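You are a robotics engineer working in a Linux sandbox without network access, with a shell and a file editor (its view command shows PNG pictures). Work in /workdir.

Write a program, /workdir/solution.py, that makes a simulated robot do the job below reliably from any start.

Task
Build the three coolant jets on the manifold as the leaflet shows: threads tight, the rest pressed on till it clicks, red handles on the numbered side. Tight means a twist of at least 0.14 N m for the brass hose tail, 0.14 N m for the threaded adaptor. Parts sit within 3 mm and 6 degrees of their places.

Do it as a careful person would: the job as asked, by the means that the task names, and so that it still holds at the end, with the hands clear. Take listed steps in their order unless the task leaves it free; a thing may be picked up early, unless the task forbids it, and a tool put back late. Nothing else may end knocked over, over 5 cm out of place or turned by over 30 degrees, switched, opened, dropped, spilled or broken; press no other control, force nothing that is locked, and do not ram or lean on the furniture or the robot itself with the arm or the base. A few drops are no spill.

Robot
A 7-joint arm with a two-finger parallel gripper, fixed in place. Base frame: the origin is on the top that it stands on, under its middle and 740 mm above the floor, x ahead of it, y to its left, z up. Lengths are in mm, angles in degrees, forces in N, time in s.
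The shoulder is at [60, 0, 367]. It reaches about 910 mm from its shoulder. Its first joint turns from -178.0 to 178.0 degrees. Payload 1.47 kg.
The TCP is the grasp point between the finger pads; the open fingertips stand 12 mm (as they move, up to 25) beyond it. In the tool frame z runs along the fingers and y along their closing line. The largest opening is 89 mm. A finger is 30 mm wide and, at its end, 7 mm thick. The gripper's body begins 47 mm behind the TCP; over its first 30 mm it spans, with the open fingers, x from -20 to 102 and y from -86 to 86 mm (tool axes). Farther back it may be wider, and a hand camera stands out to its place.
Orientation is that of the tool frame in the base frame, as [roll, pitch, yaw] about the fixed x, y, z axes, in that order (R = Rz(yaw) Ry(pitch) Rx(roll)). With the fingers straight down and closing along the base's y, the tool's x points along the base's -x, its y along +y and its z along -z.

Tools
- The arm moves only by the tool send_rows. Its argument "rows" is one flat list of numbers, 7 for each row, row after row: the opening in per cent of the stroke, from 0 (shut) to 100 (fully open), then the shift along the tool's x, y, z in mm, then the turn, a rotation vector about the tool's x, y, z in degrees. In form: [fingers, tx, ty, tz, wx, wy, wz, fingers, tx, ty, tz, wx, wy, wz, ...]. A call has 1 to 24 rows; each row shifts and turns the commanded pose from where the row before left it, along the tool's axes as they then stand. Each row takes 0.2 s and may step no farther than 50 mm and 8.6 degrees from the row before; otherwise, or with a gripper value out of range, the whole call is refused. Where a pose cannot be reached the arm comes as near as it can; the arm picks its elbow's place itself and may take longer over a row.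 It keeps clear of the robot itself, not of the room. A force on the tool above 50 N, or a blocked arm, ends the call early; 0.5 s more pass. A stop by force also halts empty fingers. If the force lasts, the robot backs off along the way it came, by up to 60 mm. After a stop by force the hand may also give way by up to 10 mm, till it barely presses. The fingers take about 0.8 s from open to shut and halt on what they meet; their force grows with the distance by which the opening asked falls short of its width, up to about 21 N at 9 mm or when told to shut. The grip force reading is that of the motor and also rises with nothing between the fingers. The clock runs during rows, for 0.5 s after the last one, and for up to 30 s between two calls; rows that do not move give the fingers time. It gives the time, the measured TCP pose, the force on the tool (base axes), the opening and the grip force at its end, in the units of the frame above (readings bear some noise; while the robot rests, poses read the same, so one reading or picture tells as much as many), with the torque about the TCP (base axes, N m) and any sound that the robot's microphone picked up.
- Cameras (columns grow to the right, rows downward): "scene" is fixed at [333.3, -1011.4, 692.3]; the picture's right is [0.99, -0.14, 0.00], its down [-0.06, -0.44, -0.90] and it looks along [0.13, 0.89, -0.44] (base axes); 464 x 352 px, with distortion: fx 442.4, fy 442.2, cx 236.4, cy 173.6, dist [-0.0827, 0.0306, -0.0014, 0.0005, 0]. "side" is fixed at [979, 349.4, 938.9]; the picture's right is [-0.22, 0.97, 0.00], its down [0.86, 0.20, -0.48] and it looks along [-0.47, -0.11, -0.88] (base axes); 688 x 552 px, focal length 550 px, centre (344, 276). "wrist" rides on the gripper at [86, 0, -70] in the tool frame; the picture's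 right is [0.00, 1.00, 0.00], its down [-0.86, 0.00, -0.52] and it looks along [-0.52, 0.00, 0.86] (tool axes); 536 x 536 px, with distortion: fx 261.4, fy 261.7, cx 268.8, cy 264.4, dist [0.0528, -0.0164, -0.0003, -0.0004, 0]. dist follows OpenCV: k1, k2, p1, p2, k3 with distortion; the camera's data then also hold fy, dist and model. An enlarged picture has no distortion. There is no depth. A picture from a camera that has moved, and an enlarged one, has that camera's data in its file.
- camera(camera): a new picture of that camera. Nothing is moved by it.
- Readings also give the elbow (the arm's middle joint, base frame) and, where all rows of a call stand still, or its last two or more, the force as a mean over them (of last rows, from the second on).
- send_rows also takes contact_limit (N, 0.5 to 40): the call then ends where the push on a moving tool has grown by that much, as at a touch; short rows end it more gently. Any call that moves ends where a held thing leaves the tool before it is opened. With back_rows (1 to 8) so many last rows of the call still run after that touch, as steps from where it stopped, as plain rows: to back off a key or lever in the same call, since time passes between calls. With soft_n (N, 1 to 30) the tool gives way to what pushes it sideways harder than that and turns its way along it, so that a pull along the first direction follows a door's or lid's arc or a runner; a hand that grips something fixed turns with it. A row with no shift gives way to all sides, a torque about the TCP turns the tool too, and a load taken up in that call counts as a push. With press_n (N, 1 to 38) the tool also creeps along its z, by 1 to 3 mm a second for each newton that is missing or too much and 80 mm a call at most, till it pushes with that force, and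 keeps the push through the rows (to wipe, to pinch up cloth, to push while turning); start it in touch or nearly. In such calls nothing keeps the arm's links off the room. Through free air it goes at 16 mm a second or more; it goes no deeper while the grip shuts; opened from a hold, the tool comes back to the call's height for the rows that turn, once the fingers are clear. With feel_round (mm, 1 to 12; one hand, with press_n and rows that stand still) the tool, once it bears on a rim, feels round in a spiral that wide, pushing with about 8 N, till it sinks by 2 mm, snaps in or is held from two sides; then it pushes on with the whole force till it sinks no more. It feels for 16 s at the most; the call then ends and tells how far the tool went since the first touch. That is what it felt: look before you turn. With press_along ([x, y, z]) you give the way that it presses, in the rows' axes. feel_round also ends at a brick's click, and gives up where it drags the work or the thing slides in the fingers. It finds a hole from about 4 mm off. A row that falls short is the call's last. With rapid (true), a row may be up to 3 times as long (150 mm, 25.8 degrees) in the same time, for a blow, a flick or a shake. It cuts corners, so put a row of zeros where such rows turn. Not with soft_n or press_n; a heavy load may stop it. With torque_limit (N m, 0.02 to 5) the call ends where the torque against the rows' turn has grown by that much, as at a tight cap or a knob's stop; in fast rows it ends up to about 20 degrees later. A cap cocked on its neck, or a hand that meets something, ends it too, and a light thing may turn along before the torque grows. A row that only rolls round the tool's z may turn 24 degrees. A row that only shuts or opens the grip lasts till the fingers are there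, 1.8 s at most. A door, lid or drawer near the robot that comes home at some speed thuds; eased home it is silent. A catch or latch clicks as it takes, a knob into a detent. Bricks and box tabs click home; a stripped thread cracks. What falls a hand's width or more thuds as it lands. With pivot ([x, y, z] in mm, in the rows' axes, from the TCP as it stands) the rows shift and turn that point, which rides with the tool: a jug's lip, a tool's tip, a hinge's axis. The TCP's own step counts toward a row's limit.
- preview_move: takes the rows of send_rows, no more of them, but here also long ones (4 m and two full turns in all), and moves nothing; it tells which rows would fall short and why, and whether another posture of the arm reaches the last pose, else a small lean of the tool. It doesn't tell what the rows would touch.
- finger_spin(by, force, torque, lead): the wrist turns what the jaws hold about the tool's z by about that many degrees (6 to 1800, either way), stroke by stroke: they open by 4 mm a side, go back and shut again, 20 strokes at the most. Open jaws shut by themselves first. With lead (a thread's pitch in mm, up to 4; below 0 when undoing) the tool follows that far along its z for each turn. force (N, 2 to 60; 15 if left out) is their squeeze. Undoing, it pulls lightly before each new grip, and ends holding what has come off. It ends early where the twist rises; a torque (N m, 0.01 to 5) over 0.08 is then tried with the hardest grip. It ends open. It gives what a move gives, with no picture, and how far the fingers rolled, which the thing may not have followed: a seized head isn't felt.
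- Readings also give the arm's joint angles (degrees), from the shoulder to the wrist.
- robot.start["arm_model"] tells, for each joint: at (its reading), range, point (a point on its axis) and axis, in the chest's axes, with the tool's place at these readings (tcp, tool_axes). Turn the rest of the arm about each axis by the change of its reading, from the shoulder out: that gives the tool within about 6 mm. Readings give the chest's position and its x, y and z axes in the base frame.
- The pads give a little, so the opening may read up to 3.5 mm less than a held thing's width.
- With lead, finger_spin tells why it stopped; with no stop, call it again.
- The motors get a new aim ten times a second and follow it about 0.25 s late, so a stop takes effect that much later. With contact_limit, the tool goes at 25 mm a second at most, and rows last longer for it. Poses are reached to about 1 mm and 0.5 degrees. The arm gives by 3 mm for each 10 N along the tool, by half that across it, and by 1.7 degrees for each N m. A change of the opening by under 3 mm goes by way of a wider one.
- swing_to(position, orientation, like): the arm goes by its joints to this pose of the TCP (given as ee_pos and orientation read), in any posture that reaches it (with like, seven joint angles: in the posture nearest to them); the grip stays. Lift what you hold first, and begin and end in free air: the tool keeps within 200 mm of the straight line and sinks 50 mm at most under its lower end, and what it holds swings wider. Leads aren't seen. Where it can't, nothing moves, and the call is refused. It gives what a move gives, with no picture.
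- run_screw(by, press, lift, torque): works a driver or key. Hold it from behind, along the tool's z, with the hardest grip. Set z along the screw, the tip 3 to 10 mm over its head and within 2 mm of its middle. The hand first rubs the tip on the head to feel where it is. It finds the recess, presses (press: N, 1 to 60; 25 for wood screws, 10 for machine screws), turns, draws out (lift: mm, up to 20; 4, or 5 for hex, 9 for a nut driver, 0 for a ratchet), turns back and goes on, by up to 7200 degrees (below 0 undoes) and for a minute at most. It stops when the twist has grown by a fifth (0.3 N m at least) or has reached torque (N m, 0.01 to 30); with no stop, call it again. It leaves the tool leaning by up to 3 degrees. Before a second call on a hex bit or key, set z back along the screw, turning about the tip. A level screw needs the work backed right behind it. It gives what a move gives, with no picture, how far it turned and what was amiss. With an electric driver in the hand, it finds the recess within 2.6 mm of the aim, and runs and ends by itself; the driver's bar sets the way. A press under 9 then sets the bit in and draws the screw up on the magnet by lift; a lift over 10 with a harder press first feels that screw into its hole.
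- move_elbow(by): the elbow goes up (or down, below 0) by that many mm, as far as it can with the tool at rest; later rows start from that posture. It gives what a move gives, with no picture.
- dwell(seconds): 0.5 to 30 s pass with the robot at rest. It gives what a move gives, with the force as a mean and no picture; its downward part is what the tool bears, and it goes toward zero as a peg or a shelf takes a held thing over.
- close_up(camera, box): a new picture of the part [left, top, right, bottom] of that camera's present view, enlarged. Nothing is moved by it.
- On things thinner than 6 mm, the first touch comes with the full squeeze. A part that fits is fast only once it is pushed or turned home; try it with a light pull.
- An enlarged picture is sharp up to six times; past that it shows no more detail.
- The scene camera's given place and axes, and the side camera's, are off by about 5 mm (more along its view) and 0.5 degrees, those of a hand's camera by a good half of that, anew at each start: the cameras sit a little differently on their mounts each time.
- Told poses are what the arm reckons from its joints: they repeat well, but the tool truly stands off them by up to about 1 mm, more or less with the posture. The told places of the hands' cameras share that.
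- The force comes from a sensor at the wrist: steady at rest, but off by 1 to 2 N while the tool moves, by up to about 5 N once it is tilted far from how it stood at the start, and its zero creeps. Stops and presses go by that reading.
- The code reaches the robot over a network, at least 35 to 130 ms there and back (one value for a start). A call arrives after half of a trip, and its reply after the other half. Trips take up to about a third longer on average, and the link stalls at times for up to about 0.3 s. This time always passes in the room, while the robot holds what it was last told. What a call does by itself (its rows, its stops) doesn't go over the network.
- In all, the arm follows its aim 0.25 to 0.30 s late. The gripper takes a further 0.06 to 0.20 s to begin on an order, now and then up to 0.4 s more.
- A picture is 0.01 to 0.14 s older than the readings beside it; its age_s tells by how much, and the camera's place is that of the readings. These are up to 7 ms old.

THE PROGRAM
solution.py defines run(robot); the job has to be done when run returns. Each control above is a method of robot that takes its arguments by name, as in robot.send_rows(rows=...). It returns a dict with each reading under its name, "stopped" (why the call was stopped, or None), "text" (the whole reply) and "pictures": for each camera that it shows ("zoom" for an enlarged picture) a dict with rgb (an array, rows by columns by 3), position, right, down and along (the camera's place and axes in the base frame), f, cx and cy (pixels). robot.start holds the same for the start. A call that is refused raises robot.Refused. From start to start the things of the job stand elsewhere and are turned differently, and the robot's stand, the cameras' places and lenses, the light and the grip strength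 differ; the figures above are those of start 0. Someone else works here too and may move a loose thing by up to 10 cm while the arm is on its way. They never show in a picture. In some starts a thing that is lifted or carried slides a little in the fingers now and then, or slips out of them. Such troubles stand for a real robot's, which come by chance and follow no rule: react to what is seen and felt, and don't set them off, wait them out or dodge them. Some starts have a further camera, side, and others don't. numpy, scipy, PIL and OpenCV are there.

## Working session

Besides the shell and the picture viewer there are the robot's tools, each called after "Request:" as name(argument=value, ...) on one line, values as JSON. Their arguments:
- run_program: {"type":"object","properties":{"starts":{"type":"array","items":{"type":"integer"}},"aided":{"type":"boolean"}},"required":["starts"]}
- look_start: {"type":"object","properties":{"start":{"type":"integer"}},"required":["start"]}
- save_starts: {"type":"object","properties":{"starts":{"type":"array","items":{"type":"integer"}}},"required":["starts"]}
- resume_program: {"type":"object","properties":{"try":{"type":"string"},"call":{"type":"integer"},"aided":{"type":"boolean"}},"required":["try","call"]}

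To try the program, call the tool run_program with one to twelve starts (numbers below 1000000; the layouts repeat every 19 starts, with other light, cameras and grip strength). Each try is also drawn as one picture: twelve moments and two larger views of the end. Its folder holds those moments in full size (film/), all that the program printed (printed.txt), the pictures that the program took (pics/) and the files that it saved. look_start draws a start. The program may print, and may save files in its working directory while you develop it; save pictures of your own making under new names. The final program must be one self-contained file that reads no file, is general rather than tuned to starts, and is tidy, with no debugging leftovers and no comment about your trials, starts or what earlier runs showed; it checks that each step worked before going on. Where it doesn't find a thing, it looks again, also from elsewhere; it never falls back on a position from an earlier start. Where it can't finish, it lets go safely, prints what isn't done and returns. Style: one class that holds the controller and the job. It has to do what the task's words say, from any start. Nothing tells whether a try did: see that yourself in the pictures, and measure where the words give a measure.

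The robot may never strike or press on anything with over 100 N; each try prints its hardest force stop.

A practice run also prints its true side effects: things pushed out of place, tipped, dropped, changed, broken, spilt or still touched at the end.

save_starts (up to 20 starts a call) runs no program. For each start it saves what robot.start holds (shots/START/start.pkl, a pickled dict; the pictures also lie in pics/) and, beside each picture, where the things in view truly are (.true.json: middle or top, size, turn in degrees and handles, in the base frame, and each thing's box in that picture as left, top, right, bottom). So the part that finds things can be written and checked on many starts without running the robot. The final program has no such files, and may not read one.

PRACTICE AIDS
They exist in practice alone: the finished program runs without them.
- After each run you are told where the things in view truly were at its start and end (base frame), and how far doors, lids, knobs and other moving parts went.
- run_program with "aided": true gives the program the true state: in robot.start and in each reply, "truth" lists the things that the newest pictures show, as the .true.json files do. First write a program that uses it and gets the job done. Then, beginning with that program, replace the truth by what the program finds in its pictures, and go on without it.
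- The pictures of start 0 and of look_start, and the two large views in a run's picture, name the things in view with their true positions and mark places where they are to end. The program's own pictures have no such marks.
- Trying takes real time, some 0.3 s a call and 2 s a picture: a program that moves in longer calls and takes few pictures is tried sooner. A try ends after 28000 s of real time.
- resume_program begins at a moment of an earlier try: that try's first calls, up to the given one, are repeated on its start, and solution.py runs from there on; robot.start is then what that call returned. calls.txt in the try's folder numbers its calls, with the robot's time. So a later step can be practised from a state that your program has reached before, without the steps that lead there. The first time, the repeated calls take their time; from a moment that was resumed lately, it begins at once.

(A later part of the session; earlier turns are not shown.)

Request:
run_program(starts=[20,21,23,26,27,30,31,32,34,36], aided=true)

```text
start 20: the program ran to its end; ended at 49 s after 33 calls; force stops 0; side effects: none; picture: runs/011_start20/film.png
truly, at the start (base frame, mm): brass hose tail middle [337.0, -35.0, 23.0], turned 7.0 degrees; threaded adaptor middle [604.0, 75.0, 18.0], turned 88.0 degrees; threaded adaptor middle [341.0, 76.0, 24.0], turned 0.0 degrees; threaded adaptor middle [706.0, 326.0, 18.0], turned -155.0 degrees; coolant valve middle [371.0, 260.0, 25.0], turned -90.0 degrees; coolant valve middle [261.0, 33.0, 25.0], turned 167.0 degrees; coolant valve middle [228.0, -179.0, 25.0], turned -124.0 degrees; long grey hose piece middle [382.0, 25.0, 26.0], turned -51.0 degrees; long grey hose piece middle [390.0,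 -58.0, 26.0], turned -69.0 degrees; long grey hose piece middle [439.0, -20.0, 26.0], turned -83.0 degrees; short green hose piece middle [653.0, 282.0, 16.0], turned 22.0 degrees; short green hose piece middle [411.0, 215.0, 16.0], turned 166.0 degrees; short green hose piece middle [492.0, 381.0, 16.0], turned 18.0 degrees; yellow nozzle middle [632.0, 205.0, 19.0], turned -168.0 degrees; yellow nozzle middle [755.0, 228.0, 19.0], turned 12.0 degrees; yellow nozzle middle [556.0, 450.0, 19.0], turned 88.0 degrees
truly, at the end (base frame, mm): brass hose tail middle [337.0, -35.0, 23.0], turned 7.0 degrees; threaded adaptor middle [604.0, 75.0, 18.0], turned 88.0 degrees; threaded adaptor middle [341.0, 76.0, 24.0], turned 0.0 degrees; threaded adaptor middle [706.0, 326.0, 18.0], turned -155.0 degrees; coolant valve middle [371.0, 260.0, 25.0], turned -90.0 degrees; coolant valve middle [261.0, 33.0, 25.0], turned 167.0 degrees; coolant valve middle [228.0, -179.0, 25.0], turned -124.0 degrees; long grey hose piece middle [382.0, 25.0, 26.0], turned -51.0 degrees; long grey hose piece middle [390.0, -58.0, 26.0], turned -69.0 degrees; long grey hose piece middle [439.0, -20.0, 26.0], turned -83.0 degrees; short green hose piece middle [653.0, 282.0, 16.0], turned 22.0 degrees; short green hose piece middle [411.0, 215.0, 16.0], turned 166.0 degrees; short green hose piece middle [492.0, 381.0, 16.0], turned 18.0 degrees; yellow nozzle middle [632.0, 205.0, 19.0], turned -168.0 degrees; yellow nozzle middle [755.0, 228.0, 19.0], turned 12.0 degrees; yellow nozzle middle [556.0, 450.0, 19.0], turned 88.0 degrees

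start 21: the program ran to its end; ended at 48 s after 33 calls; force stops 0; side effects: none; picture: runs/011_start21/film.png
truly, at the start (base frame, mm): brass hose tail middle [193.0, -214.0, 23.0], turned 1.0 degrees; threaded adaptor middle [509.0, -119.0, 18.0], turned 103.0 degrees; threaded adaptor middle [508.0, -366.0, 18.0], turned -146.0 degrees; threaded adaptor middle [719.0, -147.0, 18.0], turned -22.0 degrees; coolant valve middle [174.0, -155.0, 25.0], turned 124.0 degrees; coolant valve middle [182.0, -312.0, 25.0], turned -164.0 degrees; coolant valve middle [277.0, -359.0, 25.0], turned 21.0 degrees; long grey hose piece middle [423.0, -249.0, 26.0], turned 138.0 degrees; long grey hose piece middle [372.0, -365.0, 26.0], turned 126.0 degrees; long grey hose piece middle [271.0, -213.0, 26.0], turned -4.0 degrees; short green hose piece middle [365.0, -114.0, 16.0], turned -37.0 degrees; short green hose piece middle [663.0, -162.0, 16.0], turned -24.0 degrees; short green hose piece middle [775.0, -55.0, 16.0], turned 65.0 degrees; yellow nozzle middle [686.0, -245.0, 19.0], turned 165.0 degrees; yellow nozzle middle [457.0, -113.0, 19.0], turned -60.0 degrees; yellow nozzle middle [596.0, -264.0, 19.0], turned 127.0 degrees
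truly, at the end (base frame, mm): brass hose tail middle [193.0, -214.0, 23.0], turned 1.0 degrees; threaded adaptor middle [509.0, -119.0, 18.0], turned 103.0 degrees; threaded adaptor middle [508.0, -366.0, 18.0], turned -146.0 degrees; threaded adaptor middle [719.0, -147.0, 18.0], turned -22.0 degrees; coolant valve middle [174.0, -155.0, 25.0], turned 124.0 degrees; coolant valve middle [182.0, -312.0, 25.0], turned -164.0 degrees; coolant valve middle [277.0, -359.0, 25.0], turned 21.0 degrees; long grey hose piece middle [423.0, -249.0, 26.0], turned 138.0 degrees; long grey hose piece middle [372.0, -365.0, 26.0], turned 126.0 degrees; long grey hose piece middle [271.0, -213.0, 26.0], turned -4.0 degrees; short green hose piece middle [365.0, -114.0, 16.0], turned -37.0 degrees; short green hose piece middle [663.0, -162.0, 16.0], turned -24.0 degrees; short green hose piece middle [775.0, -55.0, 16.0], turned 65.0 degrees; yellow nozzle middle [686.0, -245.0, 19.0], turned 165.0 degrees; yellow nozzle middle [457.0, -113.0, 19.0], turned -60.0 degrees; yellow nozzle middle [596.0, -264.0, 19.0], turned 127.0 degrees

start 23: the program ran to its end; ended at 58 s after 33 calls; force stops 0; side effects: none; picture: runs/011_start23/film.png
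truly, at the start (base frame, mm): brass hose tail middle [176.0, -183.0, 23.0], turned 167.0 degrees; threaded adaptor middle [231.0, -80.0, 18.0], turned 158.0 degrees; threaded adaptor middle [124.0, -163.0, 18.0], turned -4.0 degrees; threaded adaptor middle [433.0, -11.0, 18.0], turned -142.0 degrees; coolant valve middle [366.0, -33.0, 25.0], turned -111.0 degrees; coolant valve middle [-6.0, -182.0, 25.0], turned 90.0 degrees; coolant valve middle [185.0, -300.0, 25.0], turned 161.0 degrees; long grey hose piece middle [393.0, -344.0, 26.0], turned 179.0 degrees; long grey hose piece middle [246.0, -238.0, 26.0], turned -53.0 degrees; long grey hose piece middle [265.0, -7.0, 26.0], turned -4.0 degrees; short green hose piece middle [676.0, -7.0, 16.0], turned 118.0 degrees; short green hose piece middle [605.0, -175.0, 16.0], turned -32.0 degrees; short green hose piece middle [697.0, -189.0, 16.0], turned 24.0 degrees; yellow nozzle middle [431.0, -61.0, 19.0], turned 74.0 degrees; yellow nozzle middle [658.0, -65.0, 19.0], turned -175.0 degrees; yellow nozzle middle [561.0, -53.0, 19.0], turned 25.0 degrees
truly, at the end (base frame, mm): brass hose tail middle [176.0, -183.0, 23.0], turned 167.0 degrees; threaded adaptor middle [231.0, -80.0, 18.0], turned 158.0 degrees; threaded adaptor middle [124.0, -163.0, 18.0], turned -4.0 degrees; threaded adaptor middle [433.0, -11.0, 18.0], turned -142.0 degrees; coolant valve middle [366.0, -33.0, 25.0], turned -111.0 degrees; coolant valve middle [-6.0, -182.0, 25.0], turned 90.0 degrees; coolant valve middle [185.0, -300.0, 25.0], turned 161.0 degrees; long grey hose piece middle [393.0, -344.0, 26.0], turned 179.0 degrees; long grey hose piece middle [246.0, -238.0, 26.0], turned -53.0 degrees; long grey hose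 piece middle [265.0, -7.0, 26.0], turned -4.0 degrees; short green hose piece middle [676.0, -7.0, 16.0], turned 118.0 degrees; short green hose piece middle [605.0, -175.0, 16.0], turned -32.0 degrees; short green hose piece middle [697.0, -189.0, 16.0], turned 24.0 degrees; yellow nozzle middle [431.0, -61.0, 19.0], turned 74.0 degrees; yellow nozzle middle [658.0, -65.0, 19.0], turned -175.0 degrees; yellow nozzle middle [561.0, -53.0, 19.0], turned 25.0 degrees

start 26: the program ran to its end; ended at 50 s after 33 calls; force stops 0; side effects: none; picture: runs/011_start26/film.png
truly, at the start (base frame, mm): brass hose tail middle [309.0, 405.0, 23.0], turned 54.0 degrees; threaded adaptor middle [429.0, 665.0, 18.0], turned -122.0 degrees; threaded adaptor middle [419.0, 353.0, 18.0], turned 62.0 degrees; threaded adaptor middle [276.0, 611.0, 18.0], turned -98.0 degrees; coolant valve middle [347.0, 187.0, 25.0], turned -76.0 degrees; coolant valve middle [163.0, 396.0, 25.0], turned -166.0 degrees; coolant valve middle [226.0, 97.0, 25.0], turned -6.0 degrees; long grey hose piece middle [170.0, 468.0, 26.0], turned -74.0 degrees; long grey hose piece middle [408.0, 183.0, 26.0], turned 91.0 degrees; long grey hose piece middle [279.0, -22.0, 26.0], turned 168.0 degrees; short green hose piece middle [369.0, 716.0, 16.0], turned -141.0 degrees; short green hose piece middle [347.0, 620.0, 16.0], turned -68.0 degrees; short green hose piece middle [426.0, 558.0, 16.0], turned -9.0 degrees; yellow nozzle middle [161.0, 741.0, 19.0], turned 62.0 degrees; yellow nozzle middle [133.0, 534.0, 19.0], turned -108.0 degrees; yellow nozzle middle [143.0, 606.0, 19.0], turned -179.0 degrees
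truly, at the end (base frame, mm): brass hose tail middle [309.0, 405.0, 23.0], turned 54.0 degrees; threaded adaptor middle [429.0, 665.0, 18.0], turned -122.0 degrees; threaded adaptor middle [419.0, 353.0, 18.0], turned 62.0 degrees; threaded adaptor middle [276.0, 611.0, 18.0], turned -98.0 degrees; coolant valve middle [347.0, 187.0, 25.0], turned -76.0 degrees; coolant valve middle [163.0, 396.0, 25.0], turned -166.0 degrees; coolant valve middle [226.0, 97.0, 25.0], turned -6.0 degrees; long grey hose piece middle [170.0, 468.0, 26.0], turned -74.0 degrees; long grey hose piece middle [408.0, 183.0, 26.0], turned 91.0 degrees; long grey hose piece middle [279.0, -22.0, 26.0], turned 168.0 degrees; short green hose piece middle [369.0, 716.0, 16.0], turned -141.0 degrees; short green hose piece middle [347.0, 620.0, 16.0], turned -68.0 degrees; short green hose piece middle [426.0, 558.0, 16.0], turned -9.0 degrees; yellow nozzle middle [161.0, 741.0, 19.0], turned 62.0 degrees; yellow nozzle middle [133.0, 534.0, 19.0], turned -108.0 degrees; yellow nozzle middle [143.0, 606.0, 19.0], turned -179.0 degrees

start 27: the program ran to its end; ended at 48 s after 33 calls; force stops 0; side effects: none; picture: runs/011_start27/film.png
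truly, at the start (base frame, mm): brass hose tail middle [605.0, 307.0, 12.0], turned 133.0 degrees; threaded adaptor middle [692.0, 223.0, 18.0], turned 27.0 degrees; threaded adaptor middle [645.0, 335.0, 18.0], turned -32.0 degrees; threaded adaptor middle [621.0, 217.0, 18.0], turned 165.0 degrees; coolant valve middle [583.0, 54.0, 25.0], turned 37.0 degrees; coolant valve middle [518.0, 7.0, 25.0], turned -106.0 degrees; coolant valve middle [280.0, 85.0, 25.0], turned 42.0 degrees; long grey hose piece middle [373.0, -70.0, 26.0], turned -136.0 degrees; long grey hose piece middle [381.0, -128.0, 26.0], turned -138.0 degrees; long grey hose piece middle [373.0, 3.0, 26.0], turned -66.0 degrees; short green hose piece middle [386.0, 184.0, 16.0], turned -128.0 degrees; short green hose piece middle [696.0, 401.0, 16.0], turned 69.0 degrees; short green hose piece middle [422.0, 308.0, 16.0], turned -76.0 degrees; yellow nozzle middle [484.0, 375.0, 19.0], turned -92.0 degrees; yellow nozzle middle [744.0, 299.0, 19.0], turned -138.0 degrees; yellow nozzle middle [806.0, 278.0, 19.0], turned 147.0 degrees
truly, at the end (base frame, mm): brass hose tail middle [605.0, 307.0, 12.0], turned 133.0 degrees; threaded adaptor middle [692.0, 223.0, 18.0], turned 27.0 degrees; threaded adaptor middle [645.0, 335.0, 18.0], turned -32.0 degrees; threaded adaptor middle [621.0, 217.0, 18.0], turned 165.0 degrees; coolant valve middle [583.0, 54.0, 25.0], turned 37.0 degrees; coolant valve middle [518.0, 7.0, 25.0], turned -106.0 degrees; coolant valve middle [280.0, 85.0, 25.0], turned 42.0 degrees; long grey hose piece middle [373.0, -70.0, 26.0], turned -136.0 degrees; long grey hose piece middle [381.0, -128.0, 26.0], turned -138.0 degrees; long grey hose piece middle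 [373.0, 3.0, 26.0], turned -66.0 degrees; short green hose piece middle [386.0, 184.0, 16.0], turned -128.0 degrees; short green hose piece middle [696.0, 401.0, 16.0], turned 69.0 degrees; short green hose piece middle [422.0, 308.0, 16.0], turned -76.0 degrees; yellow nozzle middle [484.0, 375.0, 19.0], turned -92.0 degrees; yellow nozzle middle [744.0, 299.0, 19.0], turned -138.0 degrees; yellow nozzle middle [806.0, 278.0, 19.0], turned 147.0 degrees

start 30: the program ran to its end; ended at 53 s after 33 calls; force stops 0; side effects: none; picture: runs/011_start30/film.png
truly, at the start (base frame, mm): brass hose tail middle [213.0, -190.0, 23.0], turned 122.0 degrees; threaded adaptor middle [687.0, -225.0, 18.0], turned -22.0 degrees; threaded adaptor middle [806.0, -138.0, 18.0], turned -110.0 degrees; threaded adaptor middle [645.0, -165.0, 18.0], turned -94.0 degrees; coolant valve middle [418.0, -280.0, 25.0], turned -42.0 degrees; coolant valve middle [60.0, -142.0, 25.0], turned 94.0 degrees; coolant valve middle [257.0, -253.0, 25.0], turned -7.0 degrees; long grey hose piece middle [237.0, -57.0, 26.0], turned 95.0 degrees; long grey hose piece middle [520.0, -44.0, 26.0], turned -119.0 degrees; long grey hose piece middle [349.0, 9.0, 26.0], turned 80.0 degrees; short green hose piece middle [493.0, 16.0, 16.0], turned -33.0 degrees; short green hose piece middle [636.0, -68.0, 16.0], turned -150.0 degrees; short green hose piece middle [713.0, -132.0, 16.0], turned 147.0 degrees; yellow nozzle middle [575.0, -2.0, 19.0], turned -92.0 degrees; yellow nozzle middle [722.0, -13.0, 19.0], turned -59.0 degrees; yellow nozzle middle [843.0, -238.0, 19.0], turned 44.0 degrees
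truly, at the end (base frame, mm): brass hose tail middle [213.0, -190.0, 23.0], turned 122.0 degrees; threaded adaptor middle [687.0, -225.0, 18.0], turned -22.0 degrees; threaded adaptor middle [806.0, -138.0, 18.0], turned -110.0 degrees; threaded adaptor middle [645.0, -165.0, 18.0], turned -94.0 degrees; coolant valve middle [418.0, -280.0, 25.0], turned -42.0 degrees; coolant valve middle [60.0, -142.0, 25.0], turned 94.0 degrees; coolant valve middle [257.0, -253.0, 25.0], turned -7.0 degrees; long grey hose piece middle [237.0, -57.0, 26.0], turned 95.0 degrees; long grey hose piece middle [520.0, -44.0, 26.0], turned -119.0 degrees; long grey hose piece middle [349.0, 9.0, 26.0], turned 80.0 degrees; short green hose piece middle [493.0, 16.0, 16.0], turned -33.0 degrees; short green hose piece middle [636.0, -68.0, 16.0], turned -150.0 degrees; short green hose piece middle [713.0, -132.0, 16.0], turned 147.0 degrees; yellow nozzle middle [575.0, -2.0, 19.0], turned -92.0 degrees; yellow nozzle middle [722.0, -13.0, 19.0], turned -59.0 degrees; yellow nozzle middle [843.0, -238.0, 19.0], turned 44.0 degrees

start 31: the program ran to its end; ended at 58 s after 33 calls; force stops 0; side effects: none; picture: runs/011_start31/film.png
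truly, at the start (base frame, mm): brass hose tail middle [518.0, 160.0, 23.0], turned 59.0 degrees; threaded adaptor middle [598.0, 241.0, 18.0], turned -107.0 degrees; threaded adaptor middle [470.0, 284.0, 24.0], turned -133.0 degrees; threaded adaptor middle [246.0, 35.0, 18.0], turned -176.0 degrees; coolant valve middle [157.0, 109.0, 25.0], turned -33.0 degrees; coolant valve middle [303.0, -45.0, 25.0], turned 125.0 degrees; coolant valve middle [201.0, 182.0, 25.0], turned 111.0 degrees; long grey hose piece middle [150.0, -140.0, 26.0], turned -17.0 degrees; long grey hose piece middle [216.0, -62.0, 26.0], turned 31.0 degrees; long grey hose piece middle [341.0, -7.0, 26.0], turned -71.0 degrees; short green hose piece middle [534.0, 258.0, 16.0], turned -46.0 degrees; short green hose piece middle [420.0, 523.0, 16.0], turned 20.0 degrees; short green hose piece middle [717.0, 391.0, 16.0], turned -12.0 degrees; yellow nozzle middle [619.0, 331.0, 19.0], turned -71.0 degrees; yellow nozzle middle [445.0, 46.0, 19.0], turned 65.0 degrees; yellow nozzle middle [529.0, 348.0, 19.0], turned -145.0 degrees
truly, at the end (base frame, mm): brass hose tail middle [518.0, 160.0, 23.0], turned 59.0 degrees; threaded adaptor middle [598.0, 241.0, 18.0], turned -107.0 degrees; threaded adaptor middle [470.0, 284.0, 24.0], turned -133.0 degrees; threaded adaptor middle [246.0, 35.0, 18.0], turned -176.0 degrees; coolant valve middle [157.0, 109.0, 25.0], turned -33.0 degrees; coolant valve middle [303.0, -45.0, 25.0], turned 125.0 degrees; coolant valve middle [201.0, 182.0, 25.0], turned 111.0 degrees; long grey hose piece middle [150.0, -140.0, 26.0], turned -17.0 degrees; long grey hose piece middle [216.0, -62.0, 26.0], turned 31.0 degrees; long grey hose piece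 middle [341.0, -7.0, 26.0], turned -71.0 degrees; short green hose piece middle [534.0, 258.0, 16.0], turned -46.0 degrees; short green hose piece middle [420.0, 523.0, 16.0], turned 20.0 degrees; short green hose piece middle [717.0, 391.0, 16.0], turned -12.0 degrees; yellow nozzle middle [619.0, 331.0, 19.0], turned -71.0 degrees; yellow nozzle middle [445.0, 46.0, 19.0], turned 65.0 degrees; yellow nozzle middle [529.0, 348.0, 19.0], turned -145.0 degrees

start 32: the program ran to its end; ended at 53 s after 34 calls; force stops 1, the hardest at 50 N; side effects: none; picture: runs/011_start32/film.png
truly, at the start (base frame, mm): brass hose tail middle [75.0, -287.0, 23.0], turned 81.0 degrees; threaded adaptor middle [123.0, -358.0, 18.0], turned 61.0 degrees; threaded adaptor middle [96.0, -427.0, 18.0], turned 42.0 degrees; threaded adaptor middle [113.0, -219.0, 18.0], turned -2.0 degrees; coolant valve middle [355.0, -709.0, 25.0], turned 174.0 degrees; coolant valve middle [236.0, -567.0, 25.0], turned 134.0 degrees; coolant valve middle [192.0, -674.0, 25.0], turned -138.0 degrees; long grey hose piece middle [306.0, -212.0, 26.0], turned 11.0 degrees; long grey hose piece middle [164.0, -590.0, 26.0], turned 86.0 degrees; long grey hose piece middle [373.0, -526.0, 26.0], turned 37.0 degrees; short green hose piece middle [169.0, -56.0, 16.0], turned -28.0 degrees; short green hose piece middle [263.0, -93.0, 16.0], turned 22.0 degrees; short green hose piece middle [389.0, -131.0, 16.0], turned -97.0 degrees; yellow nozzle middle [153.0, 45.0, 19.0], turned -142.0 degrees; yellow nozzle middle [334.0, -89.0, 19.0], turned -79.0 degrees; yellow nozzle middle [236.0, -21.0, 19.0], turned 34.0 degrees
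truly, at the end (base frame, mm): brass hose tail middle [75.0, -287.0, 23.0], turned 81.0 degrees; threaded adaptor middle [123.0, -358.0, 18.0], turned 61.0 degrees; threaded adaptor middle [96.0, -427.0, 18.0], turned 42.0 degrees; threaded adaptor middle [113.0, -219.0, 18.0], turned -2.0 degrees; coolant valve middle [355.0, -709.0, 25.0], turned 174.0 degrees; coolant valve middle [236.0, -567.0, 25.0], turned 134.0 degrees; coolant valve middle [192.0, -674.0, 25.0], turned -138.0 degrees; long grey hose piece middle [306.0, -212.0, 26.0], turned 11.0 degrees; long grey hose piece middle [164.0, -590.0, 26.0], turned 86.0 degrees; long grey hose piece middle [373.0, -526.0, 26.0], turned 37.0 degrees; short green hose piece middle [169.0, -56.0, 16.0], turned -28.0 degrees; short green hose piece middle [263.0, -93.0, 16.0], turned 22.0 degrees; short green hose piece middle [389.0, -131.0, 16.0], turned -97.0 degrees; yellow nozzle middle [153.0, 45.0, 19.0], turned -142.0 degrees; yellow nozzle middle [334.0, -89.0, 19.0], turned -79.0 degrees; yellow nozzle middle [236.0, -21.0, 19.0], turned 34.0 degrees

start 34: the program ran to its end; ended at 51 s after 33 calls; force stops 0; side effects: none; picture: runs/011_start34/film.png
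truly, at the start (base frame, mm): brass hose tail middle [169.0, -255.0, 23.0], turned 34.0 degrees; threaded adaptor middle [525.0, -134.0, 24.0], turned -111.0 degrees; threaded adaptor middle [492.0, 7.0, 18.0], turned -164.0 degrees; threaded adaptor middle [738.0, -164.0, 18.0], turned -178.0 degrees; coolant valve middle [413.0, 17.0, 25.0], turned -106.0 degrees; coolant valve middle [341.0, -11.0, 25.0], turned -99.0 degrees; coolant valve middle [193.0, -198.0, 25.0], turned -53.0 degrees; long grey hose piece middle [280.0, -236.0, 26.0], turned 139.0 degrees; long grey hose piece middle [184.0, -111.0, 26.0], turned 1.0 degrees; long grey hose piece middle [491.0, -261.0, 26.0], turned -155.0 degrees; short green hose piece middle [681.0, -183.0, 16.0], turned -79.0 degrees; short green hose piece middle [583.0, -277.0, 16.0], turned -71.0 degrees; short green hose piece middle [685.0, -240.0, 16.0], turned -105.0 degrees; yellow nozzle middle [835.0, -247.0, 19.0], turned -109.0 degrees; yellow nozzle middle [686.0, -105.0, 19.0], turned 25.0 degrees; yellow nozzle middle [819.0, 50.0, 19.0], turned 4.0 degrees
truly, at the end (base frame, mm): brass hose tail middle [169.0, -255.0, 23.0], turned 34.0 degrees; threaded adaptor middle [525.0, -134.0, 24.0], turned -111.0 degrees; threaded adaptor middle [492.0, 7.0, 18.0], turned -164.0 degrees; threaded adaptor middle [738.0, -164.0, 18.0], turned -178.0 degrees; coolant valve middle [413.0, 17.0, 25.0], turned -106.0 degrees; coolant valve middle [341.0, -11.0, 25.0], turned -99.0 degrees; coolant valve middle [193.0, -198.0, 25.0], turned -53.0 degrees; long grey hose piece middle [280.0, -236.0, 26.0], turned 139.0 degrees; long grey hose piece middle [184.0, -111.0, 26.0], turned 1.0 degrees; long grey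 hose piece middle [491.0, -261.0, 26.0], turned -155.0 degrees; short green hose piece middle [681.0, -183.0, 16.0], turned -79.0 degrees; short green hose piece middle [583.0, -277.0, 16.0], turned -71.0 degrees; short green hose piece middle [685.0, -240.0, 16.0], turned -105.0 degrees; yellow nozzle middle [835.0, -247.0, 19.0], turned -109.0 degrees; yellow nozzle middle [686.0, -105.0, 19.0], turned 25.0 degrees; yellow nozzle middle [819.0, 50.0, 19.0], turned 4.0 degrees

start 36: the program ran to its end; ended at 59 s after 34 calls; force stops 0; side effects: none; picture: runs/011_start36/film.png
truly, at the start (base frame, mm): brass hose tail middle [343.0, -183.0, 23.0], turned 84.0 degrees; threaded adaptor middle [728.0, -72.0, 18.0], turned -4.0 degrees; threaded adaptor middle [498.0, -182.0, 18.0], turned 106.0 degrees; threaded adaptor middle [405.0, -172.0, 18.0], turned 40.0 degrees; coolant valve middle [272.0, -167.0, 25.0], turned -80.0 degrees; coolant valve middle [207.0, -91.0, 25.0], turned -55.0 degrees; coolant valve middle [191.0, 120.0, 25.0], turned 7.0 degrees; long grey hose piece middle [215.0, 16.0, 26.0], turned -42.0 degrees; long grey hose piece middle [271.0, -25.0, 26.0], turned -157.0 degrees; long grey hose piece middle [129.0, -174.0, 26.0], turned -16.0 degrees; short green hose piece middle [776.0, -175.0, 16.0], turned -102.0 degrees; short green hose piece middle [506.0, 99.0, 16.0], turned -81.0 degrees; short green hose piece middle [821.0, 34.0, 16.0], turned -2.0 degrees; yellow nozzle middle [649.0, -52.0, 19.0], turned 152.0 degrees; yellow nozzle middle [647.0, 3.0, 19.0], turned 161.0 degrees; yellow nozzle middle [649.0, -108.0, 19.0], turned 43.0 degrees
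truly, at the end (base frame, mm): brass hose tail middle [343.0, -183.0, 23.0], turned 84.0 degrees; threaded adaptor middle [728.0, -72.0, 18.0], turned -4.0 degrees; threaded adaptor middle [498.0, -182.0, 18.0], turned 106.0 degrees; threaded adaptor middle [405.0, -172.0, 18.0], turned 40.0 degrees; coolant valve middle [272.0, -167.0, 25.0], turned -80.0 degrees; coolant valve middle [207.0, -91.0, 25.0], turned -55.0 degrees; coolant valve middle [191.0, 120.0, 25.0], turned 7.0 degrees; long grey hose piece middle [215.0, 16.0, 26.0], turned -42.0 degrees; long grey hose piece middle [271.0, -25.0, 26.0], turned -157.0 degrees; long grey hose piece middle [129.0, -174.0, 26.0], turned -16.0 degrees; short green hose piece middle [776.0, -175.0, 16.0], turned -102.0 degrees; short green hose piece middle [506.0, 99.0, 16.0], turned -81.0 degrees; short green hose piece middle [821.0, 34.0, 16.0], turned -2.0 degrees; yellow nozzle middle [649.0, -52.0, 19.0], turned 152.0 degrees; yellow nozzle middle [647.0, 3.0, 19.0], turned 161.0 degrees; yellow nozzle middle [649.0, -108.0, 19.0], turned 43.0 degrees
```

```bash
cd /workdir; ls; ls dev dev/src; wc -l dev/src/*.py; ls runs | tail -30
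```

```text
dev
m1.png
m2.png
m3.png
pics
runs
shots
solution.py
start0
dev:
__pycache__
build.sh
coarse.py
core.py
lib.py
man0.pkl
man0.py
mont.py
rect.py
src
t_outline.py
tl.py
wrap.py

dev/src:
10_head.py
20_shapes.py
30_vision.py
40_arm.py
50_control.py
60_survey.py
99_run.py
   71 dev/src/10_head.py
  113 dev/src/20_shapes.py
  184 dev/src/30_vision.py
  115 dev/src/40_arm.py
  225 dev/src/50_control.py
  109 dev/src/60_survey.py
    3 dev/src/99_run.py
  820 total
002_start0
003_start8
004_start0
005_start0
006_start0
007_start0
008_start0
009_start0
010_start0
010_start13
011_start20
011_start21
011_start23
011_start26
011_start27
011_start30
011_start31
011_start32
011_start34
011_start36
```

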